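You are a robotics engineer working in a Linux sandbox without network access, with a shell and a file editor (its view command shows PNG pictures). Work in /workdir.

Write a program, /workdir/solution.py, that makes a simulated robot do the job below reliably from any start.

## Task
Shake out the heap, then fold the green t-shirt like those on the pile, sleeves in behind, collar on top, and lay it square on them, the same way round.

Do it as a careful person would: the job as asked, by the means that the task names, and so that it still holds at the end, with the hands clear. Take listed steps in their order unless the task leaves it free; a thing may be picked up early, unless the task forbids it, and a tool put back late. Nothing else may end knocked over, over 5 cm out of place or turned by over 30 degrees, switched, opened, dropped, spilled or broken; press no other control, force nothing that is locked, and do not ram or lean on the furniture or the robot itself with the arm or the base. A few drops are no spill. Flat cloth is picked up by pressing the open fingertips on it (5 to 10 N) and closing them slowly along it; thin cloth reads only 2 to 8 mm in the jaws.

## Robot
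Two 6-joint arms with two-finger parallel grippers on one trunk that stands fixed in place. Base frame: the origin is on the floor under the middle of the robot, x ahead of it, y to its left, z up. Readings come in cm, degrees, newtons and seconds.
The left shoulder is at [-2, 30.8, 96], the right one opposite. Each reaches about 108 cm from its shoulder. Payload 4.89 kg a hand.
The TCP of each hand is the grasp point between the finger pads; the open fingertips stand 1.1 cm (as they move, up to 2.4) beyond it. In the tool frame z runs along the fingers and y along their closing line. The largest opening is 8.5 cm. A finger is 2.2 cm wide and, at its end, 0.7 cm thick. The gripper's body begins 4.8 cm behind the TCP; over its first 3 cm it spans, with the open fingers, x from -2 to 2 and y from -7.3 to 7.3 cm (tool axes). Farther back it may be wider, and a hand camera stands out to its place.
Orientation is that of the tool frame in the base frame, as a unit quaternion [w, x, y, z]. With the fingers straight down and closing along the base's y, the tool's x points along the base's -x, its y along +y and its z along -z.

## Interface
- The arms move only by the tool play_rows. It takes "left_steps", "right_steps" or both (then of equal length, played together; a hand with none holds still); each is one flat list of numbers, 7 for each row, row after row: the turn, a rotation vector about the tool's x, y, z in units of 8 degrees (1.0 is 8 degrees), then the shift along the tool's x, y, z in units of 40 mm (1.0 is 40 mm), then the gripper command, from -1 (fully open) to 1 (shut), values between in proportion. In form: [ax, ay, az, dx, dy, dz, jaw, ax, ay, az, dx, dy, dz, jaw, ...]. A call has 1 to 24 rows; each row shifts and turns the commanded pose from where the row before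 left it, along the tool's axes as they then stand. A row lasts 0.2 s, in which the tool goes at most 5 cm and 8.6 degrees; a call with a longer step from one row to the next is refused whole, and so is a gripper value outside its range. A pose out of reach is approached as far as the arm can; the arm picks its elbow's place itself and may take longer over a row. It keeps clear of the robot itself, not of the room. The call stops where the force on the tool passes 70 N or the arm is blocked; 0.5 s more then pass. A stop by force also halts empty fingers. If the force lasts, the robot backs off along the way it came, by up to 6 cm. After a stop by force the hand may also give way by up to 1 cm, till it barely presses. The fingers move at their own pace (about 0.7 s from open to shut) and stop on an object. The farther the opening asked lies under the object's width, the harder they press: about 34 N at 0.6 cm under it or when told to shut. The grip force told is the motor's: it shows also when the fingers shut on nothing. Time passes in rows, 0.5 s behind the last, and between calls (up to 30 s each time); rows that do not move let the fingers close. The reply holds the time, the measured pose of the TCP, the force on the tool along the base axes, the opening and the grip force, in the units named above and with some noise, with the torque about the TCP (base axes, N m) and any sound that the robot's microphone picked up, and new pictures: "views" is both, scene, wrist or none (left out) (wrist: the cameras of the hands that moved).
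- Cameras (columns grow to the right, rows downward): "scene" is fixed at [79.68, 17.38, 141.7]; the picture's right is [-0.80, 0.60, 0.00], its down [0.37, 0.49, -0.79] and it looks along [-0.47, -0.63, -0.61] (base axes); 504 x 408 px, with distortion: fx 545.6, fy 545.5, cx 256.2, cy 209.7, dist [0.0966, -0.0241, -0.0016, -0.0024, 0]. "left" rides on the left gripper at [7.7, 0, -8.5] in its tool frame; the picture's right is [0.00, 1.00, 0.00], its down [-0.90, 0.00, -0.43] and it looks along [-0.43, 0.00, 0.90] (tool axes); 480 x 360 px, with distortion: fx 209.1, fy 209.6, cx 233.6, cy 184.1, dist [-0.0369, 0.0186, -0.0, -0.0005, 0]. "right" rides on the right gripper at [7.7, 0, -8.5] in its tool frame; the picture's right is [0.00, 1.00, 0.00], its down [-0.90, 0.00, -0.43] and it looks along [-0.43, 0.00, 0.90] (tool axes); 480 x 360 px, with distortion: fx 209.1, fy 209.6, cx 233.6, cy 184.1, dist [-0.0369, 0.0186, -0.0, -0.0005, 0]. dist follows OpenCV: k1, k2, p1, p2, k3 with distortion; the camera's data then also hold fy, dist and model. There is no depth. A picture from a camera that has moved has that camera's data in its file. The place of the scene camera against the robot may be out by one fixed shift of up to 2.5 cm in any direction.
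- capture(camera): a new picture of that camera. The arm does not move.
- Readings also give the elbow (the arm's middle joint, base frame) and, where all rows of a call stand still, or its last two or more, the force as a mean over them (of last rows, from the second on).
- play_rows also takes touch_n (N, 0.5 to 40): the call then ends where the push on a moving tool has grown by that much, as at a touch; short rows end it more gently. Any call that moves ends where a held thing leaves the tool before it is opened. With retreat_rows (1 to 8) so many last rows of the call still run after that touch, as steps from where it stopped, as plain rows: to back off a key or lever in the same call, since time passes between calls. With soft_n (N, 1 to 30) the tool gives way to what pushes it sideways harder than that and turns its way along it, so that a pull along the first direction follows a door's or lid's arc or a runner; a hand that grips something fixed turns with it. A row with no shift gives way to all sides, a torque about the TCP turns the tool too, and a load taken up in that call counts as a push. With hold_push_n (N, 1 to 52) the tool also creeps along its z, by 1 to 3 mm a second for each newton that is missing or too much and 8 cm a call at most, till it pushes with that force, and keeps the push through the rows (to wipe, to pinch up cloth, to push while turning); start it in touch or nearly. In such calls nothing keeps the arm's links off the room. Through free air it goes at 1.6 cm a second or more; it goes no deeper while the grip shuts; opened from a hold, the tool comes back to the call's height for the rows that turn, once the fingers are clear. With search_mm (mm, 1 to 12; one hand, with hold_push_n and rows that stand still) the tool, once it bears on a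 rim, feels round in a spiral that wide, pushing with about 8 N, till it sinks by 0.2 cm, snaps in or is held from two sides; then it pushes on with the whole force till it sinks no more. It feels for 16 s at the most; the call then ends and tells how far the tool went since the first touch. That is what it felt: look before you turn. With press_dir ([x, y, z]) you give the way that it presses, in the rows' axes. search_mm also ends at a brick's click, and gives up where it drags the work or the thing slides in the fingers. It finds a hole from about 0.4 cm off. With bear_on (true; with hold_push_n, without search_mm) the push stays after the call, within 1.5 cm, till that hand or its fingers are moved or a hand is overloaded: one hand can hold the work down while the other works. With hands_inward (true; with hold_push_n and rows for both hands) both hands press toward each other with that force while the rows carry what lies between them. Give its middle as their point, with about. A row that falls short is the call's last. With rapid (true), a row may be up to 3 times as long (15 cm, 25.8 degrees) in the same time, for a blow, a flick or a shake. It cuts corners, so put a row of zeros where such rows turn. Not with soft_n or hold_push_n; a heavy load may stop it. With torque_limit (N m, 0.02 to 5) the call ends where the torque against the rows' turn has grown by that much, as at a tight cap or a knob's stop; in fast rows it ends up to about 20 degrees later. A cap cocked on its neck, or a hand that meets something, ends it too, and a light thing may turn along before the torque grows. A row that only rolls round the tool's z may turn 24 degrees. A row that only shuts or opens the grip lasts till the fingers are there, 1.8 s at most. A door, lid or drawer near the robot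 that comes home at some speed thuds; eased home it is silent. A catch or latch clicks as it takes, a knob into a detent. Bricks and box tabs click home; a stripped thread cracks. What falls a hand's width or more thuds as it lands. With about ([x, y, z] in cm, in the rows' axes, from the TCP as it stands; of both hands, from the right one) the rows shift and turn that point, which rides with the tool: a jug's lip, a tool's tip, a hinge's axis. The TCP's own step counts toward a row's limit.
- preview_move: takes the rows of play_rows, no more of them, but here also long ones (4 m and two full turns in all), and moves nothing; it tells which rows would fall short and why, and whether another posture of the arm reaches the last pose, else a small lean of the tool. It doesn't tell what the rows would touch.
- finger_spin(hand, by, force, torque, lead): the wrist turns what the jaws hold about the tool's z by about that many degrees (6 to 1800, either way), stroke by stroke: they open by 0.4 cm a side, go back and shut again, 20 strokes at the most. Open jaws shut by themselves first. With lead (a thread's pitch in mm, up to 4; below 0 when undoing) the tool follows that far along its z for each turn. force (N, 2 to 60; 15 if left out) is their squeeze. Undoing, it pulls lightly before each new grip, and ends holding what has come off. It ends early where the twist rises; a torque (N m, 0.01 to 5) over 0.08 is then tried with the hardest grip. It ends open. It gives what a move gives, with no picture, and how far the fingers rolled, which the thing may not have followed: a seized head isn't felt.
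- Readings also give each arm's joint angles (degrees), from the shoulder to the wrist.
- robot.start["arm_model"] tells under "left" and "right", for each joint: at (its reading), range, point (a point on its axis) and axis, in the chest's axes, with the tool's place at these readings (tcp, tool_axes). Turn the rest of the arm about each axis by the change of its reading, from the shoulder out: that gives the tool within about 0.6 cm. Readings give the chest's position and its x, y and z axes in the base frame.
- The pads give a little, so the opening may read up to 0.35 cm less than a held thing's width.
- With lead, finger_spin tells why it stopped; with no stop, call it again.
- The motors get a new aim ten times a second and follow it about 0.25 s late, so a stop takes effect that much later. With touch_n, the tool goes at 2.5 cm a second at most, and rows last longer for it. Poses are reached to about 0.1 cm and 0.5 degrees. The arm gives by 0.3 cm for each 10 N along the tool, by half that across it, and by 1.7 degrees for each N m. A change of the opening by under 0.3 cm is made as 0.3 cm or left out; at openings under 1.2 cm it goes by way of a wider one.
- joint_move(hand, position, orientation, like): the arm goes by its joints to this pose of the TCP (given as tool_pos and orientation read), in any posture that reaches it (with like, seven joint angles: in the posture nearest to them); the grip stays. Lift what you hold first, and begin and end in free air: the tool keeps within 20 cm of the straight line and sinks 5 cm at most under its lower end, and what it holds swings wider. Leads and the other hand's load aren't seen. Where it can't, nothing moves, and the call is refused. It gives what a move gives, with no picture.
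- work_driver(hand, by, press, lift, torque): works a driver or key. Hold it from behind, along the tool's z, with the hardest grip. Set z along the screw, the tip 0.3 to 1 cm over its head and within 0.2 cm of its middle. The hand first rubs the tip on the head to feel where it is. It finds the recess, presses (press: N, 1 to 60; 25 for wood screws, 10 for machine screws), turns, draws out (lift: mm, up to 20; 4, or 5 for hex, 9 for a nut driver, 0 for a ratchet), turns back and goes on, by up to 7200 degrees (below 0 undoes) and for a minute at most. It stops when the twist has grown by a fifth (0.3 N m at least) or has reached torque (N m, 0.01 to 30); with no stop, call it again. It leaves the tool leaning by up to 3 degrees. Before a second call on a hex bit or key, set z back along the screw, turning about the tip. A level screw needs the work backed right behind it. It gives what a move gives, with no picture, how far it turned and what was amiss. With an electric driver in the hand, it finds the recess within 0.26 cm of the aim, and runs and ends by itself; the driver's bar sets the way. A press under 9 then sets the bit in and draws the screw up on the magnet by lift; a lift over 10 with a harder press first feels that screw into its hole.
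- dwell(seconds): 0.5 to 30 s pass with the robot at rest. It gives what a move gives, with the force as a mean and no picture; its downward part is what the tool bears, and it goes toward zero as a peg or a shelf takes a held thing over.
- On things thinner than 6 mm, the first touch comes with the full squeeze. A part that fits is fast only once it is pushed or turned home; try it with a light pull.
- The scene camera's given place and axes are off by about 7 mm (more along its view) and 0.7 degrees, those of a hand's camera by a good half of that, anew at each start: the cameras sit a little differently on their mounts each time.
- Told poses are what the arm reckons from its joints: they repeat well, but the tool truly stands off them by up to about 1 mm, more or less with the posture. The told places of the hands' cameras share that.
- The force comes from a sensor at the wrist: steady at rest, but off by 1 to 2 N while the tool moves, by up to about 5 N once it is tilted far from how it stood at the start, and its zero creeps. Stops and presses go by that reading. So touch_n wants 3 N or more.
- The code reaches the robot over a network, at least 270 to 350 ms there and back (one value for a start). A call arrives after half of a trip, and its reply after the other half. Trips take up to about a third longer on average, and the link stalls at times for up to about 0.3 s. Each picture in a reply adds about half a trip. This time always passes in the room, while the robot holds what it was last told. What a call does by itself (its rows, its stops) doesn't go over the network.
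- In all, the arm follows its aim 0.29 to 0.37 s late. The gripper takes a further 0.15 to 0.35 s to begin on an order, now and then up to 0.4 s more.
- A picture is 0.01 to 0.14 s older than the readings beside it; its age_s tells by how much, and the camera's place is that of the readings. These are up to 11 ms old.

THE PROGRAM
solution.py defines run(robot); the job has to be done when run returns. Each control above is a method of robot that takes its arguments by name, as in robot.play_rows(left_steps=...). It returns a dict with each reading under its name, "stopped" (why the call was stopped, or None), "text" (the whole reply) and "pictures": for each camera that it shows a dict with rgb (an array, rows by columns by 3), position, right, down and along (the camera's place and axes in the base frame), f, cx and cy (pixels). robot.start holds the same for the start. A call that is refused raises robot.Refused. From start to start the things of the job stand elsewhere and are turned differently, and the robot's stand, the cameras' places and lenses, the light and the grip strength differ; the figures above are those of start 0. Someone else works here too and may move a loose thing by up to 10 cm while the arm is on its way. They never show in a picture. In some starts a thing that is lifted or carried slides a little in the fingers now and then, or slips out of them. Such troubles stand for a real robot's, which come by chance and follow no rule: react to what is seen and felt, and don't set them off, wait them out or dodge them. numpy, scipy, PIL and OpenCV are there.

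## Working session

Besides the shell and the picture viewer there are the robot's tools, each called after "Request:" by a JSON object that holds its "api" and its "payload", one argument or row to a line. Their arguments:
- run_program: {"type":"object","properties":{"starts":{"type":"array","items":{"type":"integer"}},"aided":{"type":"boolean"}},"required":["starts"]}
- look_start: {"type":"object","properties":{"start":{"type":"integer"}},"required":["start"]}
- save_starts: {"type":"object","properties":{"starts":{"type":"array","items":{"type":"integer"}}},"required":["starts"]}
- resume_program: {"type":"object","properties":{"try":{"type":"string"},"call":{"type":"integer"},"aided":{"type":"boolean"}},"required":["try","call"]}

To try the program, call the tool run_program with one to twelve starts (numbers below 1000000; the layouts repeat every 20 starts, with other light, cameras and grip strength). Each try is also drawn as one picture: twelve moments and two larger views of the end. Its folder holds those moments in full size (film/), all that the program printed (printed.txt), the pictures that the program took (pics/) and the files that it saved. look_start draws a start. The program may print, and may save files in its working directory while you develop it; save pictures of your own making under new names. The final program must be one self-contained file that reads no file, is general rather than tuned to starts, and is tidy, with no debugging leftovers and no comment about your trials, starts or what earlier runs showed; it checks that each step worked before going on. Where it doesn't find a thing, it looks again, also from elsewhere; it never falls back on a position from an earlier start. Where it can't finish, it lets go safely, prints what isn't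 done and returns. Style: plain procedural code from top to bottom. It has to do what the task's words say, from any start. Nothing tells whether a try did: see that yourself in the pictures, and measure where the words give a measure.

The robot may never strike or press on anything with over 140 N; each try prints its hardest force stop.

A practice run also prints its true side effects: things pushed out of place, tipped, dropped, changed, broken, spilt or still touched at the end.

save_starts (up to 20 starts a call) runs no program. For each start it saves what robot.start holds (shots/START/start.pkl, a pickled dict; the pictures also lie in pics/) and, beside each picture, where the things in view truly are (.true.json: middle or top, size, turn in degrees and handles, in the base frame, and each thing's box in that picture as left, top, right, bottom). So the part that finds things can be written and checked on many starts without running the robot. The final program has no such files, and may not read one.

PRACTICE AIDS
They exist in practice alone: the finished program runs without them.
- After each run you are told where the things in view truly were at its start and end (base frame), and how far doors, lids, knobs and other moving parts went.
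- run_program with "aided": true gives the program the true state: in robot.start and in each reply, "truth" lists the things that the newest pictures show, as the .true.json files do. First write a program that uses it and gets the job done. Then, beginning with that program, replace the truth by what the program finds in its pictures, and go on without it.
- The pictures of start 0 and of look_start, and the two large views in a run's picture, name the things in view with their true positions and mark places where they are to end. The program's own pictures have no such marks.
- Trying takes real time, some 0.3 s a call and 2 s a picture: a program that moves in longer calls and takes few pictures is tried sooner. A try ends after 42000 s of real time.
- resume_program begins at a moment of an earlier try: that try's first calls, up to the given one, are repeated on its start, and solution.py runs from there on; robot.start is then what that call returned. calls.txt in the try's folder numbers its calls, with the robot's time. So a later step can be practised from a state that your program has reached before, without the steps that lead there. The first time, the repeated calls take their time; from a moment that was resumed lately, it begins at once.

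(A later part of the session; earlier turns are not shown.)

```bash
cd /workdir && cat src/e_fold.py src/dbg.py; cat dev/build.sh; ls dev/e*.py; cat dev/e10.py
```

```text
# ---------------------------------------------------------------- the shirt

def hem_line():
    """Where the hem is to lie while the shirt is spread across the table, collar to the left."""
    return max(room['right_edge'] + 2, -31)


def work_pose():
    """Where the pile is to stand for the last fold: collar to the right, where both hands reach all of it."""
    y = max(hem_line() + 55, 37)
    x = ARM_BASE['right'][0] + np.sqrt(max(101 ** 2 - (y - 11 - ARM_BASE['right'][1]) ** 2, 0)) - 19
    return np.array([max(room['near_edge'] + 17, np.clip(x, 42, 52)), y, -90])


def make_room():
    """Turn the pile and slide it to the left until the spread shirt fits beside it."""
    if not slide_pile((work_pose()[0], hem_line() + 90, -90), (3, 2.5, 8)):
        raise Mishap('there is no room to spread the shirt')


def find_corner():
    """Where to take the shirt up: at a sleeve's tip if one lies spread, else at an outermost corner."""
    move(left=[park('left')])
    for xy in (room['shirt'], (58, hem_line() + 15), (58, hem_line() + 45)):
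        hand = 'right' if xy[1] < 15 else 'left'
        mask, seen = shirt_patch(look(64, **{hand: xy}))
        move(**{hand: [park(hand)]})
        if mask is not None:
            break
    else:
        raise Mishap('the shirt is not in sight')
    room['shirt'] = middle = MAP[mask].mean(axis=0)
    if mask.sum() * CELL ** 2 > 1300:
        neck, angle, side, share = fit_shoulders(mask, seen)
        if share > 0.85:
            return neck + frame(angle) @ (SLEEVE_TIP[1], side * SLEEVE_TIP[0])
    corner = outermost(mask, middle, 0.4 * toward(45))
    mask, _ = shirt_patch(look(40, left=corner))
    if mask is None:
        raise Mishap('the shirt is not in sight')
    return outermost(mask & (np.linalg.norm(MAP - corner, axis=-1) < 15), middle, 0.4 * toward(45))


def shake_out():
    """Lift the shirt by a corner, shake it, take its lowest corner as well and shake it spread out."""
    corner = find_corner()
    T = tshow('corner'); log('CORNER', corner, corner - np.array(T['own_corners'][2][:2]) if T else None)    #DBG
    pinch({'left': (corner, 0)})
    top = np.array([62, max(hem_line() + 26, 5)])
    left_yaw, right_yaw = bearing('left', top), bearing('right', top)

    def viewpoint(turn):
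        return place('right', top - (0, 5) - 26 * toward(right_yaw + turn), 37, right_yaw + turn, 60)

    move(left=[place('left', corner, 21, 0), place('left', (60, hem_line() + 26), 56, 0),
               place('left', top, 97, left_yaw, 80)], right=[pose('right'), pose('right'), viewpoint(-25)])
    show('high')    #DBG
    check_hold(['left'])
    shake(['left'], 14, 2)
    now['reading'] = now['robot'].dwell(seconds=1)
    pictures = [snap('right')]
    for turn in (30, 0):
        move(right=[viewpoint(turn)])
        pictures.append(snap('right'))
    tip = lowest_tip(pictures, pose('left')[0])
    T = tshow('hang'); log('TIP', tip, tip - np.array(T['own_corners'][0]) if T and tip is not None else None)    #DBG
    if T and (tip is None or np.linalg.norm(tip - np.array(T['own_corners'][0])) > 3.5): tip = min(map(np.array, T['own_corners']), key=lambda c: c[2]); log('  TRUTH USED')    #DBG
    if tip is None:
        raise Mishap('the hanging shirt shows no lowest corner')
    grasp = tool(right_yaw, 62)
    move(step=3, right=[eased('right', tip + 1.8 * UP + depth * grasp[:, 2], grasp) for depth in (-14, 0.5)])
    set_jaws({'right': SHUT})
    tighten(['right'])
    show('air grasp')    #DBG
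    check_hold(HANDS)

    half = np.linalg.norm(pose('left')[0] - pose('right')[0]) / 2
    start, end = (pose('left')[0] + pose('right')[0]) / 2, point((52, hem_line() + 22), room['table'] + 58)
    ways = {hand: [] for hand in HANDS}
    for share in (1 / 3, 2 / 3, 1):
        arm = np.array([0, *toward(90 * (1 - share))]) * (half - (1 if share == 1 else 3))
        for hand, yaw, lean in (('left', left_yaw * (1 - share), 80 - 40 * share),
                                ('right', right_yaw * (1 - share) + 90 * share, 70 - 30 * share)):
            position = start + (end - start) * share + SIDE[hand] * arm
            ways[hand].append(eased(hand, position, tool(yaw, lean, bearing(hand, position))))
    move(**ways)
    show('spread')    #DBG
    shake(HANDS, 10, 1)


def lay_diagonal():
    """Lay the spread shirt down away from the robot. Gives its neck and the way its collar points,
    or None if it does not lie face up with a shoulder free."""
    x = max(room['near_edge'] + 4, 37)
    track = [(0, 49), (16.5, 32), (33, 17), (44.7, 10)]
    move(step=3.5, **{hand: [place(hand, (x + out, pose(hand)[0][1]), height, yaw) for out, height in track]
                      for hand, yaw in (('left', 0), ('right', 90))})
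    check_hold(HANDS)
    release(['left'], 3)
    room['shirt'] = np.array([x + 20, hem_line() + 30])
    pictures = look(58, left=(x + 17, hem_line() + 34))
    mask, seen = shirt_patch(pictures)
    if mask is None:
        return None
    neck, angle, side, share = fit_shoulders(mask, seen)
    area = print_on(pictures, room['table'] + 0.7, mask)[0]
    T = tshow('diag'); log('DIAG', neck, angle, side, share, area, neck - np.array(T['neck'][:2]) if T else None)    #DBG
    if share < 0.75 or side < 0 or abs(wrap(angle - 137)) > 30 or area < 20:
        return None
    return neck, angle


def ends_of(middle, angle, half):
    """The places and yaws of both hands on a line that runs at an angle from the right hand to the left."""
    return {hand: (middle + SIDE[hand] * half * toward(angle), max(angle, 15) + 90 + 90 * SIDE[hand]) for hand in HANDS}


def held_line():
    left, right = pose('left')[0][:2], pose('right')[0][:2]
    return (left + right) / 2, angle_of(left - right), np.linalg.norm(left - right) / 2


def carry(stations, half, step, lean=0):
    """Carry the line between the hands through stations of (middle, angle, height), the wrists leaning apart."""
    ways = {hand: [] for hand in HANDS}
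    for middle, angle, height in stations:
        for hand, (xy, yaw) in ends_of(np.asarray(middle, float), angle, half).items():
            ways[hand].append(place(hand, xy, height, yaw, lean, -90 * SIDE[hand]))
    move(step=step, turn=7, **ways)
    check_hold(HANDS)


def pinch_line(left, right, opening):
    pinch(ends_of((left + right) / 2, wrap(angle_of(left - right), 90), np.linalg.norm(left - right) / 2), opening)


def lay_flat(neck, angle):
    """Take the end of the free shoulder as well as the hem, and lay the shirt open toward the robot."""
    shoulder, yaw = neck + frame(angle) @ (-7.2, 21.5), wrap(angle - 180)
    pinch({'left': (shoulder, yaw)})
    half = VAR['flat'] / 2
    x, y = max(room['near_edge'] + 3, min(37, room['walls'][0] - 62)), hem_line() + 1 + half
    hem = pose('right')[0][:2]
    move(left=[place('left', shoulder, 22, yaw), place('left', (shoulder + (70, y + half)) / 2, 48, (yaw - 90) / 2),
               place('left', (70, y + half - 2), 64, -90)],
         right=[place('right', hem, 28, 90), place('right', (hem + (70, y - half)) / 2, 50, 90),
                place('right', (70, y - half), 64, 90)])
    now['reading'] = now['robot'].dwell(seconds=0.5); show('side hold slack')    #DBG
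    carry([((70, y), 90, 64)], half, 1)
    now['reading'] = now['robot'].dwell(seconds=0.5); show('side hold')    #DBG
    shake(HANDS, 4, 2)
    out = min(60, room['walls'][0] - 9 - x)
    while not all(in_reach(hand, xy, 60, yaw) for hand, (xy, yaw) in ends_of(np.array([x + out, y]), 90, half).items()):
        out -= 1
        if out < 45:
            raise Mishap('the arms cannot spread the shirt here')
    track = [(out, 63), (out, 59), (out - 10, 52), (out / 2, out / 2 + 1), (8, 8.5), (0, 3.2)]
    carry([((x + dx, y), 90, height) for dx, height in track], half, 3.5)
    release(HANDS, 3)
    log('out', out)    #DBG
    return x, y + half - 25.6


def fold_across(x, y):
    """Pinch both sides of the open shirt half way up and lift them, so that the lower half hangs behind.
    Turn it collar to the right and lay it down folded."""
    pictures = look(66, left=(x + 24, y + 4))
    mask, seen = shirt_patch(pictures)
    if mask is None:
        raise Mishap('the shirt is not in sight')
    neck, angle, side, share = fit_shoulders(mask, seen)
    near, far = span(mask, 0, y)
    far_y = (neck + frame(angle) @ (-32.8, -23))[1]
    tshow('flat'); log('FLAT', x, y, 'fit', neck, angle, side, share, 'edges', near, far, far - near, 'far_y', far_y, 'ends', [sspan(mask, 1, x + d) for d in (6, 23, 38)])    #DBG
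    if share < 0.6 or side > 0 or abs(far_y - y) > 4:
        far_y = y
    if not 38 < far - near < 52:
        raise Mishap('the shirt does not lie open')
    far = span(mask, 0, far_y)[1]
    move(left=[place('left', (far - 5, y), 30, -90)])
    pinch_line(np.array([far - 2.5, far_y]), np.array([near + 2.5, y]), 4.5)
    start, first, half = held_line()
    fold, last = half_folded_place()
    top = fold + 36 * toward(last + 90)
    carry([(start + (1, -1), first + 4, 9), (start + (2, -2), first + 14, 24), (start + (2, -3), first + 30, 41)], half, 3, 25)
    now['reading'] = now['robot'].dwell(seconds=0.5); show('cross hang slack')    #DBG
    half = max(half, VAR['cross'] / 2)
    carry([(start + (2, -3), first + 30, 41)], half, 1, 25)
    now['reading'] = now['robot'].dwell(seconds=0.5); show('cross hang')    #DBG
    swing_round(top, last, 41, half)
    now['reading'] = now['robot'].dwell(seconds=1)
    snap('scene'); tshow('cross hang')    #DBG
    carry([(fold + ahead * toward(last + 90), last, height) for ahead, height in
           ((36, 36), (27, 27), (18, 18), (9, 9), (3, 4.5), (0, 3.2))], half, 2.5, 15)
    release(HANDS)


def half_folded_place():
    """Where the middle of the cross fold is to lie, and the angle of the hands' line as they lay it."""
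    return np.array([max(room['near_edge'] + 19, 55), max(hem_line() + 33, 15)]), 175


def swing_round(end, last, height, half):
    """Turn the hanging shirt to a new angle on its way to a place, passing where the arms have room."""
    start, first, _ = held_line()
    stations = []
    for share in np.arange(1, 7) / 6:
        stations.append((start + (end - start) * share, first + (last - first) * share, height))
    carry(stations, half, 3.5, 15)


def fold_from_shoulders(neck, angle):
    release(['right'], 3)
    v = VAR['shoulder']
    u = np.interp(v, OUTLINE[:5, 0], OUTLINE[:5, 1]) - 2.2
    move(right=[place('right', (55, hem_line() + 5), 25, 60)], left=[place('left', neck + frame(angle) @ (u, -v), 30, -90)])
    pinch_line(neck + frame(angle) @ (u, -v), neck + frame(angle) @ (u, v), 4.5)
    start, first, half = held_line()
    fold, last = half_folded_place()
    up = toward(last + 90)
    length = 32.8 + u
    hem = 65.5 + u
    carry([(start, first, 12), (start - 12 * toward(angle), first, 38), (start - 20 * toward(angle), first, 69)], half, 3.5)
    half += 0.3
    shake(HANDS, 5, 2)
    swing_round(fold + (hem - length) * up, last, 68, half)
    now['reading'] = now['robot'].dwell(seconds=1)
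    snap('scene'); tshow('shoulder hang')    #DBG
    carry([(fold + ahead * up, last, height) for ahead, height in
           ((hem - length - 2, hem + 1), (hem - length - 9, hem - 4), (-5, length + 3), (3, length + 2), (length - 7, 8), (length, 3.2))], half, 2.5, 15)
    release(HANDS)


def find_fold_line():
    """On the half-folded shirt, the shoulder and the place on the cross fold where the near side is to fold."""
    fold, last = half_folded_place()
    angle = last + 90
    move(right=[park('right')])
    pictures = look(56, left=fold + 18 * toward(angle))
    mask, _ = shirt_patch(pictures, 1)
    if mask is None:
        raise Mishap('the shirt is not in sight')
    neck, share = fit_neck(mask, fold + 32.8 * toward(angle), angle)
    local = (MAP[mask] - fold) @ frame(angle)
    band = local[np.abs(local[:, 0] - 4.5) < 1.5, 1]
    centre = fold + frame(angle) @ (4.5, (band.min() + band.max()) / 2)
    area, logo = print_on(pictures, room['table'] + 1.2, mask)
    T = tshow('half'); log('HALF neck', neck, share, neck - np.array(T['neck'][:2]) if T else None, 'width', np.ptp(band), 'angle', angle_of(neck - centre), 'by print', angle_of(neck - logo), np.linalg.norm(neck - logo), area)    #DBG
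    angle = angle_of(neck - centre)
    local = (MAP[mask] - neck) @ frame(angle)
    side = room['size'][1] / 2 + 0.4
    end = local[np.abs(local[:, 1] + side) < 1.2, 0].min()
    room['clear'] = MAP[mask][:, 1].max() + 0.5
    log('   length', end, 'clear', room['clear'])    #DBG
    return neck + frame(angle) @ (-4.2, -side), neck + frame(angle) @ (end + 2.2, -side)


def bring_pile():
    """Slide the pile up to the half-folded shirt."""
    goal = work_pose()
    goal[1] = room['clear'] + room['size'][0] / 2 + 3.5
    if not slide_pile(goal, (3, 2, 8)):
        raise Mishap('the pile could not be brought within reach')


def fold_sides(shoulder, fold):
    """Lift the half-folded shirt by one side's fold line, so that this side hangs behind, and lay it
    on the pile in a Z, so that the other side ends up behind too."""
    move(left=[place('left', fold, 30, -90)])
    pinch_line(fold, shoulder, 5.5)
    start, first, half = held_line()
    pile = room['pile']
    up, across = toward(pile['angle']), toward(pile['angle'] + 90)
    edge = pile['middle'] + up * (room['size'][0] / 2 - 5.8 - half) - across * (room['size'][1] / 2 - 1)
    last, base = pile['angle'] + 180, room['pile_top'] - room['table']
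    away = toward(first - 90)
    carry([(start + 5 * away, first, 13), (start + 14 * away, first, 36), (start + 20 * away, first, base + 56)], half, 3.5, 15)
    half += 0.4
    carry([(edge + 6 * across, last, base + 56)], half, 3.5, 15)
    now['reading'] = now['robot'].dwell(seconds=1)
    show('over'); snap('scene'); tshow('over')    #DBG
    turn_at, shift = VAR['z']
    track = [(5 + shift, 53), (13 + shift, 48), (32 + shift, turn_at), (24 + shift, turn_at - 1), (7, 9), (0, 4.3)]
    carry([(edge + out * across, last, base + height) for out, height in track], half, 2.5, 15)
    show('laid')    #DBG
    release(HANDS)


def inspect():
    pile = room['pile']
    room['clear'] = room['right_edge']
    move(right=[park('right')])
    pictures = look(56, left=pile['middle'])
    green = green_maps(pictures, room['pile_top'] + 1.5)[0] > 0.5
    mask = patches(green & within(pile, 15))[0]
    top = box_of(mask, pile['angle'])
    area, middle = print_on(pictures, room['pile_top'] + 2.5, mask)
    tshow('stacked'); log('STACK', top, 'rel', (top['middle'] - pile['middle']) @ frame(pile['angle']), 'print', (middle - pile['middle']) @ frame(pile['angle']), area)    #DBG
    look(28, left=pile['middle'] + (0, 30))    #DBG
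    move(left=[place('left', pile['middle'] + (0, 30), 35, 0)])    #DBG


# debugging
np.set_printoptions(precision=2, suppress=True)
def log(*a):
    with open('log.txt','a') as f: print(*[round(float(x),2) if isinstance(x,(float,np.floating)) else ({k:(round(float(v),2) if isinstance(v,(float,np.floating)) else v) for k,v in x.items()} if isinstance(x,dict) else x) for x in a],file=f)
def show(tag=''):
    r=now['reading']
    log(tag,'t',r['t'],*[f"| {h[0]} {r[h+'_tool_pos']} F{r[h+'_wrist_force']} gap {r[h+'_finger_gap']} g {r[h+'_grasp_force']}" for h in HANDS])
_snap=snap
def snap(hand):
    r=now['robot'].capture(camera=hand); now['truth']=r.get('truth') or []
    return r['pictures'][hand]
def truth():
    for t in now.get('truth',[]):
        if 'neck' in t: return t
def tshow(tag=''):
    t=truth()
    if t: log('   T',tag,'own',t['own_corners'],'neck',t['neck'],'open',t['lies_open'],'top',t['top_z'],'corners',t.get('corners'))
    return t
def pile_truth():
    P=[t for t in now.get('truth',[]) if t['name'].startswith('folded')]
    if P:
        t=max(P,key=lambda t:t['centre'][2]); return t['centre'],t['yaw']+90
def sspan(*a):
    try: return tuple(np.round(span(*a),1).tolist())
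    except Mishap: return None
#!/bin/sh
cd /workdir && cat src/a_head.py src/b_vision.py src/c_motion.py src/d_pile.py src/e_fold.py src/dbg.py $1 > solution.py
dev/e1.py
dev/e10.py
dev/e10a.py
dev/e2.py
dev/e3.py
dev/e4.py
dev/e5.py
dev/e6.py
dev/e7.py
dev/e8a.py
dev/e9.py
VAR={}
def run(robot):
    now.update(robot=robot,reading=robot.start,left=OPEN,right=OPEN)
    try:
        survey()
        key={3:(49.7,80),1:(63.9,58.4),0:(50.5,28.8),6:(58.7,66.9),9:(47.1,56),12:(59.1,38.8),11:(45.7,70.2),14:(46.9,49.2),13:(67.8,44.6),8:(55.5,65.9),19:(44.2,64.1),16:(65.3,61.5)}
        i=int(np.argmin([np.linalg.norm(room['home'][:2]-v) for v in key.values()]))
        VAR.update(way='ii' if i%2 else 'i',flat=(57.5,59)[i//2%2],cross=(41,42.5)[i//6],shoulder=(17,20)[i//2%2],z=[(30,0),(30,1.5),(31,-1),(29,0)][i//3])
        log('VAR',list(key)[i],VAR)
        move(right=[park('right')])
        make_room()
        shake_out()
        found=lay_diagonal()
        if found is None: raise Mishap('diag')
        if VAR['way']=='ii': fold_across(*lay_flat(*found))
        else: fold_from_shoulders(*found)
        line=find_fold_line()
        bring_pile()
        fold_sides(*line)
        inspect()
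        log('home',slide_pile(room['home'],(2.2,2.2,7)))
        move(left=[park('left')])
    except Mishap as e:
        show('MISHAP '+str(e)); snap('scene'); tshow()
```

```bash
cd /workdir && cat dev/mock.sh dev/mock.py dev/m10.py; cat dev/v7.py dev/v2.py; cat dev/zoom.py dev/stage.py dev/mont.py; ls runs | tail -20
```

```text
#!/bin/sh
cd /workdir; M=$1; shift
echo "$@" | tr ' ' '\n' | OMP_NUM_THREADS=1 OPENBLAS_NUM_THREADS=1 xargs -P 2 -I{} sh -c "python3 dev/$M.py {} > /tmp/mock_{}.txt 2>&1"
for k in "$@"; do cut -c1-230 /tmp/mock_$k.txt; done
import sys,pickle,numpy as np,json,os,importlib.util
from scipy.spatial.transform import Rotation as Rot
sys.path.insert(0,'/workdir/dev')
from kin import stretch,BASE
class Refused(Exception): pass
class Mock:
    Refused=Refused
    def __init__(s,k,truthf=None):
        s.start=pickle.load(open(f'/workdir/shots/{k}/start.pkl','rb')); s.r=dict(s.start); s.t=0; s.n=0; s.truthf=truthf; s.k=k
        s.P={}
        for h in BASE:
            w,x,y,z=s.r[h+'_orientation']; s.P[h]=[np.array(s.r[h+'_tool_pos']),Rot.from_quat([x,y,z,w]).as_matrix()]
        if truthf: s.start['truth']=truthf(s)
        s.j6={h:0 for h in BASE}
    def reply(s):
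        r=dict(s.r); s.n+=1; s.t+=.9; r['t']=round(s.t,1)
        for h in BASE:
            r[h+'_tool_pos']=np.round(s.P[h][0],2).tolist(); x,y,z,w=Rot.from_matrix(s.P[h][1]).as_quat(); r[h+'_orientation']=[w,x,y,z]
        if s.truthf: r['truth']=s.truthf(s)
        return r
    def play_rows(s,left_steps=None,right_steps=None,rapid=False,**kw):
        warn={}
        st={h:np.reshape(v,(-1,7)) for h,v in (('left',left_steps),('right',right_steps)) if v is not None}
        n={len(v) for v in st.values()}; assert len(n)==1; n=n.pop(); assert 1<=n<=24
        for i in range(n):
            for h,rows in st.items():
                row=rows[i]; m=3 if rapid else 1
                assert np.linalg.norm(row[3:6])*4<=5*m and np.linalg.norm(row[:3])*8<=8.6*m and abs(row[6])<=1,row
                p,R=s.P[h]; p=p+R@row[3:6]*4; R=R@Rot.from_rotvec(row[:3]*8,degrees=True).as_matrix(); s.P[h]=[p,R]
                d,sn=stretch(h,p,R); W=p-24.2*R[:,2]-BASE[h]; r=np.hypot(*W[:2])
                if d>81.3: warn[h+' far']=(round(d,1),np.round(p))
                if d<24 or r<17: warn[h+' near']=(round(d,1),round(r),np.round(p))
                if sn<.35: warn[h+' sing']=(round(sn,2),np.round(p))
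                th=np.arctan2(W[1],W[0])-(-1 if h=='left' else 1)*np.arcsin(min(1,13.3/r)); nn=np.array([-np.sin(th),np.cos(th),0]); u=np.cross(R[:,2],nn)
                j=np.degrees(np.arctan2(-u@R[:,1],-u@R[:,0])); 
                if abs(j)>170 or abs(j-s.j6[h])>180: warn[h+' j6']=(round(j),np.round(p))
                s.j6[h]=j
            dd=np.linalg.norm(s.P['left'][0]-s.P['right'][0])
            if dd<18: warn['close']=round(dd)
        s.t+=.2*n
        if warn: print('  start',s.k,'c',s.n+1,'line',[f.lineno for f in __import__('traceback').extract_stack() if f.name=='run'],str(warn).replace("np.float64","").replace("array",""))
        return s.reply()
    def dwell(s,seconds): s.t+=seconds; return s.reply()
    def capture(s,camera): return {'pictures':s.start['pictures'],**({'truth':s.truthf(s)} if s.truthf else {})}
def load():
    sp=importlib.util.spec_from_file_location('sol','/workdir/solution.py'); m=importlib.util.module_from_spec(sp); sp.loader.exec_module(m); return m
import sys,pickle,numpy as np,json,os,importlib.util,traceback,cv2,time
from scipy.spatial.transform import Rotation as Rot
sys.path.insert(0,'/workdir/dev')
from kin import stretch,BASE
L={}; exec(open('/workdir/dev/lib.py').read()+open('/workdir/dev/lib2.py').read()+open('/workdir/dev/lib3.py').read(),L)
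LAYS={0:(50.5,28.8,12,-50,23,56.3,-37.7),1:(63.9,58.4,15,-20,33.5,77.7,-8.1),2:(62.9,55.9,-13,-20.5,37.5,74.8,-9.2),3:(49.7,80,13,1,23.5,56.8,19.2),4:(56.2,52.7,-4,-25,33,71,-4),5:(49.9,24.9,-7,-50.5,23,55.5,-36.8),6:(58.7,66.9,-10,-15,28,61,3),7:(51.3,64.1,-1,-15.5,23,61.6,6.7),8:(55.5,65.9,-6,-9.5,33,71.4,9.3),9:(47.1,56,11,-25.5,18,51.3,-4.8),10:(54.4,64.9,-18,-10,25,63,11),11:(45.7,70.2,-8,-5,18.5,60.8,13.3),12:(59.1,38.8,17,-35,27.5,62.9,-19.6),13:(67.8,44.6,14,-35.5,38.5,78.5,-20.5),14:(46.9,49.2,-1,-25,18,59.5,-4.2),15:(57.9,67.2,20,-15.5,28.5,63.3,7.2),16:(65.3,61.5,-19,-15.5,38.5,71,-1),17:(60.3,98.1,-10,20,35,76.6,36.8),18:(50.4,46.6,10,-29.5,23,64.5,-12.3),19:(44.2,64.1,5,-14.5,18.5,58.2,-.6)}
def fr(a): a=np.radians(a); return np.array([[np.cos(a),-np.sin(a)],[np.sin(a),np.cos(a)]])
HALF=[(0,0),(4,.5),(7.6,2.2),(9,.8),(21,-4.5),(37,-15.3),(29.7,-28),(24.7,-26),(24,-65.5)]
def sym(h): h=np.array(h,float)[:,::-1]; return np.vstack([h,h[::-1]*(1,-1)])
SHIRT=sym(HALF); FOLD=lambda L,W=28:sym([(0,0),(7.6,2.2),(9,.8),(W/2,-1.5),(W/2,2.2-L)])
PRINT=[np.array([(-15,-7),(-15,7),(-21,7),(-19,-7)],float),np.array([(-23,-9),(-23,9),(-25,9),(-25,-9)],float)]
class Refused(Exception): pass
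class Mock:
    Refused=Refused
    def __init__(s,k,m):
        s.start=pickle.load(open(f'/workdir/shots/{k}/start.pkl','rb')); s.r=dict(s.start); s.t=0; s.n=0; s.k=k; s.m=m; s.P={}; s.J={h:-1 for h in BASE}
        for h in BASE:
            w,x,y,z=s.r[h+'_orientation']; s.P[h]=[np.array(s.r[h+'_tool_pos']),Rot.from_quat([x,y,z,w]).as_matrix()]
        s.j6={h:0 for h in BASE}; v=LAYS[k]; s.pile=[np.array(v[:2]),v[2]]; s.yr,s.xn=v[3:5]; s.onpile=False
        s.shirt=(np.array([(12*np.cos(a)*(1+.2*(i==1)),12*np.sin(a)*(1+.2*(i==1))) for i,a in enumerate(np.arange(8)*np.pi/4)]),np.array(v[5:7]),0,False)
        p=s.start['pictures']['left']; u,v=np.meshgrid(np.arange(480),np.arange(360)); s.ray=np.dstack([(u-p['cx'])/p['f'],(v-p['cy'])/p['fy'],1+0*u])
    def stack(s): return [f.name for f in traceback.extract_stack()]
    def reply(s,stopped=None):
        r=dict(s.r); s.n+=1; s.t+=.9; r['t']=round(s.t,1); r['stopped']=stopped
        for h in BASE:
            r[h+'_tool_pos']=np.round(s.P[h][0],2).tolist(); x,y,z,w=Rot.from_matrix(s.P[h][1]).as_quat(); r[h+'_orientation']=[w,x,y,z]
            r[h+'_finger_gap']=max(.3,(1-s.J[h])*4.25); r[h+'_grasp_force']=30 if s.J[h]==1 else 0
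        return r
    def play_rows(s,left_steps=None,right_steps=None,rapid=False,**kw):
        warn={}; st={h:np.reshape(v,(-1,7)) for h,v in (('left',left_steps),('right',right_steps)) if v is not None}
        n={len(v) for v in st.values()}; assert len(n)==1; n=n.pop(); assert 1<=n<=24; names=s.stack(); stop=None; was=dict(s.J)
        for i in range(n):
            for h,rows in st.items():
                row=rows[i]; m=3 if rapid else 1
                assert np.linalg.norm(row[3:6])*4<=5*m and np.linalg.norm(row[:3])*8<=8.6*m and abs(row[6])<=1,row
                p,R=s.P[h]; p=p+R@row[3:6]*4; R=R@Rot.from_rotvec(row[:3]*8,degrees=True).as_matrix(); s.P[h]=[p,R]; s.J[h]=row[6]
                if 'touch_n' in kw:
                    lo=75.1+(1-row[6])*2.1*abs(R[2,1])
                    if p[2]<lo: p[2]=lo; stop='touch'
                d,sn=stretch(h,p,R); W=p-24.2*R[:,2]-BASE[h]; r=np.hypot(*W[:2])
                if d>81.3: warn[h+' far']=max(warn.get(h+' far',(0,)),(round(d,1),np.round(p).tolist()))
                if d<18 or r<17: warn[h+' near']=(round(d,1),round(r),np.round(p))
                if sn<.35: warn[h+' sing']=(round(sn,2),np.round(p))
                th=np.arctan2(W[1],W[0])-(-1 if h=='left' else 1)*np.arcsin(min(1,13.3/r)); nn=np.array([-np.sin(th),np.cos(th),0]); u=np.cross(R[:,2],nn)
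                j=np.degrees(np.arctan2(-u@R[:,1],-u@R[:,0]))
                if abs(j)>170 or abs(j-s.j6[h])>180: warn[h+' j6']=(round(j),np.round(p))
                s.j6[h]=j
            for h in st:
                K=L['links'](h,*s.P[h])[0]; w=(np.array([s.xn+80,s.yr+153])-(K[...,:2].max(1)+L['RAD'][:,None])).min(1)
                if w.min()<2: warn['wall']=min(warn.get('wall',(99,)),(round(w.min(),1),h,L['NAMES'][w.argmin()]))
            G=L['gaps'](L['links']('left',*s.P['left'])[0],L['links']('right',*s.P['right'])[0]); c=G.min()
            if c<4:
                a,b=np.unravel_index(G.argmin(),G.shape); warn['clear']=min(warn.get('clear',(99,)),(round(c,1),L['NAMES'][a],L['NAMES'][b]))
            if stop: break
        s.t+=.2*n
        if warn: print('  start',s.k,[(f.name,f.lineno) for f in traceback.extract_stack() if 'solution' in f.filename and f.name not in ('play','move','run','carry','pinch_line')][-2:],str(warn).replace("np.float64","").replace("array",""))
        if 'release' in names and any(was[h]==1 and s.J[h]<1 for h in st):
            l,r=s.P['left'][0][:2],s.P['right'][0][:2]
            if 'fold_from_shoulders' in names and s.P['left'][0][2]>100: pass
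            elif 'lay_diagonal' in names: s.shirt=(np.vstack([SHIRT[:8],[(-65.5,24)],SHIRT[12:]]),l+(-31.5,-14),137,True)
            elif 'lay_flat' in names: s.shirt=(np.vstack([SHIRT[:5],[(-26,23),(-65.5,23)],SHIRT[9:]]),l+(22,7.2),90,True)
            elif 'fold_across' in names or 'fold_from_shoulders' in names:
                a=np.degrees(np.arctan2(*(l-r)[::-1]))+90; s.shirt=(sym(HALF[:8]+[(24,-33)]),(l+r)/2+fr(a)@(32.8 if 'fold_across' in names else 5,0),a,True)
            elif 'fold_sides' in names:
                a=np.degrees(np.arctan2(*(l-r)[::-1]))-180; s.shirt=(FOLD(35.5),r+fr(a)@(4.2,13),a,True); s.onpile=True
        return s.reply(stop)
    def dwell(s,seconds): s.t+=seconds; return s.reply()
    def capture(s,camera):
        s.t+=.6
        if camera=='scene': return {'pictures':s.start['pictures']}
        p,R=s.P[camera]; pic=dict(s.start['pictures']['left']); pic['dist']=[0]*5
        A=np.array([[0,1,0],[-.9026,0,-.4305],[-.4305,0,.9026]])@R.T; o=p+R@(7.7,0,-8.5); pic.update(position=o,right=A[0],down=A[1],along=A[2])
        d=s.ray@A; im=np.full((360,480,3),(80,72,68),np.uint8)
        def poly(P,z,col):
            c=(np.c_[P,np.full(len(P),z)]-o)@A.T
            if (c[:,2]>1).all(): cv2.fillPoly(im,[np.round((c[:,:2]/c[:,2:]*(pic['f'],pic['fy'])+(pic['cx'],pic['cy']))*16).astype(np.int32)],col,cv2.LINE_AA,4)
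        q=o+d*((74-o[2])/np.minimum(d[...,2:],-1e-3)); im[(q[...,0]>s.xn)&(q[...,0]<s.xn+80)&(q[...,1]>s.yr)&(q[...,1]<s.yr+153)]=(170,174,172)
        c,a=s.pile; poly(np.array([(1,1),(1,-1),(-1,-1),(-1,1)])*(19,15.5)@fr(a).T+c,74.9,(160,110,60))
        for P,c,a,pr,z in ((FOLD(35,27.7),c+fr(a)@(15.3,0),a,True,78),(*s.shirt,80.5 if s.onpile else 75)):
            poly(P@fr(a).T+c,z,(75,150,122))
            for Q in PRINT*pr: poly(Q@fr(a).T+c,z+.2,(230,230,225))
        pic['rgb']=im; return {'pictures':{camera:pic}}
def load():
    sp=importlib.util.spec_from_file_location('sol','/workdir/solution.py'); m=importlib.util.module_from_spec(sp); sp.loader.exec_module(m); return m
def go(k):
    m=load(); r=Mock(k,m); ns=m.next_stop; rng=np.random.default_rng(k)
    def next_stop(here,goal):
        stop=ns(here,goal)
        if stop is None: return None
        d=stop-here+rng.normal(size=3)*(.6,.6,1.5); c=r.pile[0]+d[:2]
        if r.onpile: r.shirt=(r.shirt[0],c+fr(d[2])@(r.shirt[1]-r.pile[0]),r.shirt[2]+d[2],True)
        r.pile=[c,r.pile[1]+d[2]]; return stop
    m.next_stop=next_stop; m.lowest_tip=lambda pics,hold:hold+(-.5,-9,-76.5)
    m.run(r); print(k,'t',round(r.t),r.n,[l.strip()[:90] for l in open('log.txt') if 'MISHAP' in l or l.startswith('home')],sum('PUSH' in l for l in open('log.txt')))
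if __name__=='__main__':
    D='/tmp/m'+sys.argv[1]; os.makedirs(D,exist_ok=True); os.chdir(D)
    for k in map(int,sys.argv[1:]): open('log.txt','w'); go(k)
exec(open('/workdir/dev/v2.py').read())
room['table']=74
E=[];ims=[]
for d in sorted(glob.glob('runs/013_*')+glob.glob('runs/015_*')):
    L=open(d+'/log.txt').read()
    m=re.search(r'T hang own (\[\[.*?\]\])',L)
    if not m: continue
    own=np.array(eval(m[1])); hold=np.array(eval(re.search(r'high t .*? l (\[.*?\])',L)[1]))
    fs=[f for f in sorted(glob.glob(d+'/pics/*right.json')) if abs(json.load(open(f))['along'][2])<.85][:3]
    P=[loadpic(f[:-5]+'.png') for f in fs]
    tip=lowest_tip(P,hold)
    yaw=angle_of(hold[:2]-ARM_BASE['right'][:2])
    e=np.r_[(tip-own[0])[:2]@frame(yaw),(tip-own[0])[2]]
    print(d[5:],'true-hold',own[0]-hold,'err along/side/up',e,'other',own[3]-own[0])
    E.append(e)
    if np.linalg.norm(e)>3.3:
        for p in P:
            im=p['rgb'][...,::-1].copy()
            for q,c in ((own[0],(0,0,255)),(tip,(0,255,255))): cv2.circle(im,tuple(int(v) for v in project(p,q)[0]),3,c,-1)
            cv2.putText(im,d[5:],(3,14),0,.5,(0,255,255),1); ims.append(im[:260,60:420])
print(np.median(E,0),np.std(E,0))
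cv2.imwrite('view/a.jpg',np.vstack([np.hstack(ims[i:i+3]) for i in range(0,len(ims),3)]))
import sys,glob,os,re; sys.path.insert(0,'/workdir/dev')
from geo import *
exec(open('/workdir/src/a_head.py').read()+open('/workdir/src/b_vision.py').read())
np.set_printoptions(precision=2,suppress=True)
def T(run,k,tag):
    for l in open(f'/workdir/runs/{run}_start{k}/log.txt'):
        if l.startswith('   T '+tag+' '):
            m=re.search(r'own (\[\[.*?\]\]) neck (\[.*?\])',l); return np.array(eval(m[1])),np.array(eval(m[2]))
def pic(run,k,n,cam='left'): return loadpic(f'/workdir/runs/{run}_start{k}/pics/{n:03d}_{cam}.png')
def nearest(p,z):
    o=np.array(p['position']); c=(o+np.array(p['along'])*(z-o[2])/p['along'][2])[:2]
    g=green_map(p,z); P=patches(g>.5); return min(P,key=lambda m:np.linalg.norm(MAP[m].mean(0)-c)),~np.isnan(g)
import sys,glob,os; sys.path.insert(0,'/workdir/dev')
from geo import *
exec(open('/workdir/src/a_head.py').read()+open('/workdir/src/b_vision.py').read())
# usage: zoom.py cols half z files... : rectified view around the green patch nearest the picture's middle, 5 cm ticks
cols,half=int(sys.argv[1]),float(sys.argv[2]); ims=[]
for a in sys.argv[3:]:
    f,z=(a.split(':')+['75.5'])[:2]; z=float(z); p=loadpic(f)
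    o=np.array(p['position']); c=(o+np.array(p['along'])*(z-o[2])/p['along'][2])[:2]
    P=patches(green_map(p,z)>.5)
    if P: c=min((MAP[m].mean(0) for m in P),key=lambda q:np.linalg.norm(q-c))
    s=230/half; im=ortho(p,z,x0=c[0]-half,x1=c[0]+half,y0=c[1]-half,y1=c[1]+half,s=s)[...,::-1].copy()[:456,:456]
    for i in np.arange(-40,41,5):
        for j in np.arange(-40,41,5): cv2.circle(im,(int((half+i)*s),int((half+j)*s)),1,(0,0,255),-1)
    cv2.putText(im,f.split('/')[1][:3]+' s'+f.split('start')[1].split('/')[0]+' '+os.path.basename(f)[:3],(3,14),0,.5,(0,255,255),1); ims.append(im)
while len(ims)%cols: ims.append(ims[0]*0)
cv2.imwrite('/workdir/view/a.jpg',np.vstack([np.hstack(ims[i:i+cols]) for i in range(0,len(ims),cols)]),[1,90])
import sys,glob,os,json,numpy as np
# prints the left-camera downward looks of a run with their positions
for d in sys.argv[1:]:
    out=[]
    for f in sorted(glob.glob(d+'/pics/*.json')):
        if 'true' in f: continue
        p=json.load(open(f)); b=os.path.basename(f)[:-5]
        out.append(b[:5] if 'scene' in b or 'right' in b else f"{b[:3]}({p['position'][0]:.0f},{p['position'][1]:.0f},{p['position'][2]-74:.0f})")
    print(d,' '.join(out[7:]))
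import sys,cv2,numpy as np,glob,os
# usage: mont.py out cols scale files...
out,cols,sc=sys.argv[1],int(sys.argv[2]),float(sys.argv[3]); fs=sys.argv[4:]
ims=[]
for f in fs:
    im=cv2.imread(f); im=cv2.resize(im,None,fx=sc,fy=sc,interpolation=cv2.INTER_AREA if sc<1 else cv2.INTER_CUBIC)
    lab=f.split('/')[1][:3]+f.split('/')[1].split('start')[-1].join([':',' ']) if f.startswith('runs') else ''
    cv2.putText(im,lab+os.path.basename(f)[:-4],(3,13),0,.45,(0,255,255),1); ims.append(im)
H=max(i.shape[0] for i in ims);W=max(i.shape[1] for i in ims)
rows=-(-len(ims)//cols); M=np.zeros((rows*H,cols*W,3),np.uint8)
for k,i in enumerate(ims): M[k//cols*H:k//cols*H+i.shape[0],k%cols*W:k%cols*W+i.shape[1]]=i
cv2.imwrite(out,M)
014_start15
014_start16
014_start2
014_start3
014_start5
014_start6
014_start8
014_start9
015_start0
015_start1
015_start11
015_start12
015_start13
015_start14
015_start16
015_start19
015_start3
015_start6
015_start8
015_start9
```

```bash
cd /workdir && cat runs/015_start6/log.txt; ls runs/015_start6; cat runs/015_start6/printed.txt | head -30
```

```text
table t 20.7 | l [58.8, 38.92, 75.05] F[1.2, 0.5, 0.9] gap 8.53 g 0.1 | r [50.16, -23.03, 131.39] F[0.2, 0.9, 0.6] gap 8.53 g 0.0
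  pile {'middle': array([57.73, 66.93]), 'angle': -9.85, 'size': array([34.69, 27.84]), 'fullness': 0.98} ([58.7, 66.9, 77.8], -10.0)
SURVEY {'table': 73.95, 'walls': array([107.92, 137.78]), 'pile': {'middle': array([57.73, 66.93]), 'angle': np.float64(-9.853268428972848), 'size': array([34.69, 27.84]), 'fullness': np.float64(0.9833243848243105)}, 'shirt': array([60.42,  2.78]), 'pile_top': 78.8, 'right_edge': -15.22, 'near_edge': 27.92, 'clear': 20.78, 'size': array([34.69, 27.84])}
VAR 6 {'way': 'ii', 'flat': 59, 'cross': 41, 'shoulder': 20, 'z': (30, 1.5)}
PUSH from [57.73 66.93 -9.85] to (np.float64(52.0), np.float64(76.7780724047489), -90) via [ 72.  62. -30.]
pushed t 38.2 | l [59.63, 80.17, 75.79] F[1.0, 1.2, 0.7] gap 8.53 g 0.1 | r [48.0, -34.99, 115.97] F[0.2, 0.1, 0.6] gap 8.53 g 0.0
  pile {'middle': array([70.92, 62.58]), 'angle': -28.09, 'size': array([34.69, 27.83]), 'fullness': 0.98} ([71.9, 62.3, 77.8], -29.0)
PUSH from [ 70.92  62.58 -28.09] to (np.float64(52.0), np.float64(76.7780724047489), -90) via [ 51.  89. -80.]
pushed t 59.0 | l [45.0, 67.97, 75.76] F[1.5, -0.6, -0.3] gap 8.53 g 0.1 | r [48.01, -34.98, 115.95] F[0.0, -0.1, 0.5] gap 8.53 g 0.0
  pile {'middle': array([50.06, 90.71]), 'angle': -79.0, 'size': array([34.82, 27.86]), 'fullness': 0.98} ([50.6, 90.0, 77.8], -79.0)
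PUSH from [ 50.06  90.71 -79.  ] to (np.float64(52.0), np.float64(76.7780724047489), -90) via [ 52.    76.78 -90.  ]
pushed t 75.1 | l [56.52, 96.56, 75.66] F[-0.3, 6.2, 0.4] gap 8.53 g 0.1 | r [48.0, -34.98, 115.96] F[-0.4, 0.5, 0.5] gap 8.53 g 0.0
  pile {'middle': array([52.  , 77.49]), 'angle': -88.96, 'size': array([34.89, 27.7 ]), 'fullness': 0.98} ([52.4, 76.8, 77.8], -89.0)
   T corner own [[74.0, 0.6, 74.3], [59.1, 0.7, 74.2], [72.3, 11.7, 74.1], [68.4, -5.1, 74.1]] neck [48.6, 7.5, 74.8] open 0.13 top 86.2 corners [[49.7, 9.4, 74.5], [51.9, -3.1, 79.4], [71.7, -6.1, 75.5], [69.5, 14.6, 74.1]]
CORNER [70.01 11.57] [-2.29 -0.13]
pinched t 100.8 | l [69.97, 11.42, 76.62] F[0.7, 0.3, 5.9] gap 0.49 g 27.2 | r [48.08, -35.1, 115.92] F[0.2, 0.0, 0.3] gap 8.53 g 0.1
high t 108.3 | l [62.34, 12.55, 170.65] F[1.9, -2.0, 0.3] gap 0.43 g 26.9 | r [37.41, -0.93, 110.82] F[-1.1, -1.7, -1.1] gap 8.53 g 0.2
   T hang own [[63.8, 4.1, 96.5], [65.1, 17.3, 119.2], [64.4, 11.5, 172.8], [65.5, 19.9, 103.4]] neck [65.7, 4.7, 136.0] open 0.07 top 173.6 corners [[51.1, 15.7, 113.3], [66.8, 3.0, 142.5], [70.5, 15.6, 116.7], [63.7, 22.0, 101.9]]
TIP [64.66  6.64 96.95] [0.86 2.54 0.45]
air grasp t 126.2 | l [62.38, 12.57, 170.69] F[1.8, -2.0, 0.5] gap 0.43 g 27.0 | r [64.97, 7.03, 98.59] F[-2.8, -1.2, -1.8] gap 0.32 g 44.5
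spread t 130.2 | l [52.03, 43.94, 131.96] F[1.2, -1.6, 0.8] gap 0.43 g 26.3 | r [51.95, -26.42, 131.86] F[-0.8, 0.1, -2.0] gap 0.29 g 44.1
   T diag own [[82.5, -29.2, 83.5], [56.0, 4.2, 74.1], [84.5, 43.7, 75.4], [40.8, -4.7, 74.2]] neck [52.8, 30.2, 74.2] open 0.6 top 86.7 corners [[40.9, -7.2, 74.2], [82.5, -29.2, 83.5], [85.8, 44.2, 74.7], [55.6, 37.4, 74.3]]
DIAG [53.22 30.42] 139.32 1 1.0 57.19 [0.42 0.22]
slack t 157.0 | l [44.77, 9.38, 76.59] F[2.6, 0.8, 7.1] gap 0.49 g 5.9 | r [81.77, -26.31, 83.96] F[0.0, 0.4, 0.3] gap 0.32 g 44.3
pinched t 161.7 | l [44.78, 9.4, 76.72] F[1.4, 0.9, 0.6] gap 0.32 g 44.6 | r [81.77, -26.31, 83.95] F[0.2, 0.4, 0.3] gap 0.32 g 44.3
side hold slack t 168.2 | l [70.38, 44.66, 137.44] F[0.7, -0.8, -0.8] gap 0.32 g 44.9 | r [70.03, -12.16, 137.89] F[-0.3, 0.4, -1.5] gap 0.32 g 44.0
side hold t 171.2 | l [69.94, 46.75, 138.03] F[0.8, -3.8, -0.6] gap 0.32 g 44.9 | r [69.99, -12.19, 137.95] F[-0.3, 2.6, -1.5] gap 0.32 g 44.6
out 60
   T flat own [[35.5, -13.8, 74.2], [74.8, -13.8, 74.2], [92.4, 38.0, 74.3], [46.4, 39.4, 74.1]] neck [57.1, 52.5, 74.2] open 0.87 top 77.3 corners [[35.5, -13.8, 74.2], [76.0, -14.2, 74.5], [93.3, 37.3, 74.4], [36.5, 49.2, 74.5]]
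FLAT 37 21.18 fit [56.41 52.38] 90.3 -1 0.98 edges 34.75 79.75 45.0 far_y 19.7 ends [(-13.0, 51.5), (-13.8, 52.5), (-14.5, 48.8)]
slack t 206.3 | l [77.21, 19.61, 76.6] F[-0.2, 1.2, 6.5] gap 0.43 g 10.1 | r [37.35, 21.19, 76.74] F[1.0, -0.2, 6.7] gap 0.52 g 4.8
pinched t 212.1 | l [77.19, 19.6, 76.69] F[1.0, 0.5, 1.0] gap 0.35 g 31.5 | r [37.36, 21.21, 76.87] F[0.4, 0.1, 0.9] gap 0.35 g 44.4
cross hang slack t 217.8 | l [77.04, 26.63, 114.53] F[1.4, -0.2, -1.9] gap 0.35 g 31.0 | r [41.54, 8.15, 114.57] F[-0.8, 0.1, -1.3] gap 0.35 g 44.4
cross hang t 220.2 | l [77.47, 26.99, 114.93] F[0.4, -0.3, -1.6] gap 0.35 g 31.1 | r [41.14, 7.88, 114.94] F[-0.2, 0.1, -1.2] gap 0.35 g 45.0
   T cross hang own [[76.7, -12.9, 80.1], [32.5, -12.0, 81.0], [27.4, -12.9, 90.9], [79.9, -19.6, 91.7]] neck [53.0, -16.8, 81.0] open 0.11 top 114.5 corners [[24.9, -19.7, 90.4], [80.3, -20.7, 91.8], [76.7, -12.9, 80.1], [28.2, -10.6, 92.2]]
   T half own [[78.3, -8.9, 75.9], [33.3, -7.2, 74.3], [28.6, 6.3, 74.5], [83.1, -0.3, 74.7]] neck [54.2, -11.2, 74.7] open 0.5 top 78.0 corners [[32.3, -7.8, 74.7], [77.6, -10.0, 75.5], [79.9, 18.9, 75.5], [32.0, 22.3, 75.1]]
HALF neck [ 53.64 -11.15] 0.92 [-0.56  0.05] width 51.75 angle -91.62 by print -94.53 21.57 54.71
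   length -33.28 clear 23.25
PUSH from [ 52.    77.49 -88.96] to [ 52.   44.1 -90. ] via [ 52.   44.1 -90. ]
pushed t 266.2 | l [52.39, 63.91, 76.01] F[-0.2, 8.3, 2.4] gap 8.53 g 0.1 | r [48.18, -35.15, 115.99] F[-0.1, -0.2, 1.0] gap 2.55 g 0.0
  pile {'middle': array([52.73, 45.24]), 'angle': -88.01, 'size': array([34.78, 27.64]), 'fullness': 0.99} ([53.1, 44.6, 77.8], -88.0)
pinched t 289.0 | l [40.24, 20.28, 76.84] F[1.3, -1.6, 5.5] gap 0.41 g 44.4 | r [39.63, -6.54, 76.8] F[-0.7, 1.5, 8.0] gap 0.64 g 17.5
over t 299.5 | l [45.15, 60.59, 134.84] F[0.8, -0.3, -1.2] gap 0.35 g 44.5 | r [46.09, 33.01, 134.83] F[-1.9, -0.2, -2.0] gap 0.64 g 17.2
   T over own [[46.9, 31.2, 95.2], [43.9, 33.6, 128.4], [43.5, 44.4, 116.0], [47.5, 40.4, 86.7]] neck [49.3, 30.2, 121.9] open 0.08 top 135.7 corners [[39.6, 59.8, 129.9], [45.7, 30.7, 95.3], [50.3, 27.5, 114.5], [51.2, 58.9, 98.8]]
laid t 309.1 | l [39.08, 60.52, 83.14] F[1.9, -0.2, 0.0] gap 0.35 g 44.7 | r [40.33, 32.76, 83.16] F[-0.3, -0.3, 0.3] gap 0.64 g 16.1
   T stacked own [[61.3, 31.1, 79.0], [44.5, 32.3, 79.6], [55.6, 44.9, 79.3], [52.8, 41.0, 78.9]] neck [52.3, 29.1, 79.0] open 0.31 top 82.8 corners [[37.9, 61.7, 80.6], [38.4, 30.1, 79.7], [69.0, 31.6, 79.9], [69.4, 59.4, 80.0]]
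STACK {'middle': array([53.01, 45.52]), 'angle': -88.51, 'size': array([33.94, 32.  ]), 'fullness': 0.97} rel [-0.27  0.29] print [-5.32  0.52] 52.55
PUSH from [ 52.73  45.24 -88.01] to [57.73 66.93 -9.85] via [  54.   20. -120.]
pushed t 338.0 | l [67.66, 35.25, 76.0] F[0.7, 8.6, 8.7] gap 8.61 g 2.3 | r [48.0, -34.99, 115.93] F[0.0, -0.1, 0.3] gap 2.52 g 0.0
  pile {'middle': array([55.18, 20.85]), 'angle': -116.52, 'size': array([35.7 , 33.79]), 'fullness': 0.97} ([54.8, 20.0, 77.8], 244.0)
PUSH from [  55.18   20.85 -116.52] to [57.73 66.93 -9.85] via [57.73 66.93 -9.85]
pushed t 360.8 | l [78.94, 72.77, 75.7] F[2.2, 1.6, -1.5] gap 8.53 g 0.0 | r [48.03, -34.97, 115.92] F[0.5, -0.1, 0.4] gap 2.52 g 0.1
  pile {'middle': array([57.42, 59.23]), 'angle': -15.18, 'size': array([35.7 , 33.95]), 'fullness': 0.96} ([58.6, 59.2, 77.8], -15.0)
PUSH from [ 57.42  59.23 -15.18] to [57.73 66.93 -9.85] via [57.73 66.93 -9.85]
MISHAP stopped in row 13 (left hand): the force on the tool passed its limit at 79 N (the readings are from after the stop); the commanded pose is now the measured one t 377.9 | l [60.6, 48.19, 75.77] F[0.0, 0.4, 5.8] gap 8.73 g 1.9 | r [48.04, -35.0, 115.93] F[0.2, -0.2, 0.3] gap 2.52 g 0.0
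   T  own [[73.9, 69.5, 78.8], [69.5, 53.4, 79.9], [59.3, 66.6, 79.1], [62.6, 63.1, 78.8]] neck [74.3, 60.3, 79.1] open 0.3 top 82.8 corners [[39.4, 52.6, 80.6], [70.5, 47.0, 80.3], [75.0, 77.2, 79.3], [47.9, 83.1, 78.7]]
calls.txt
film
film.png
log.txt
pics
printed.txt
solution.py
```

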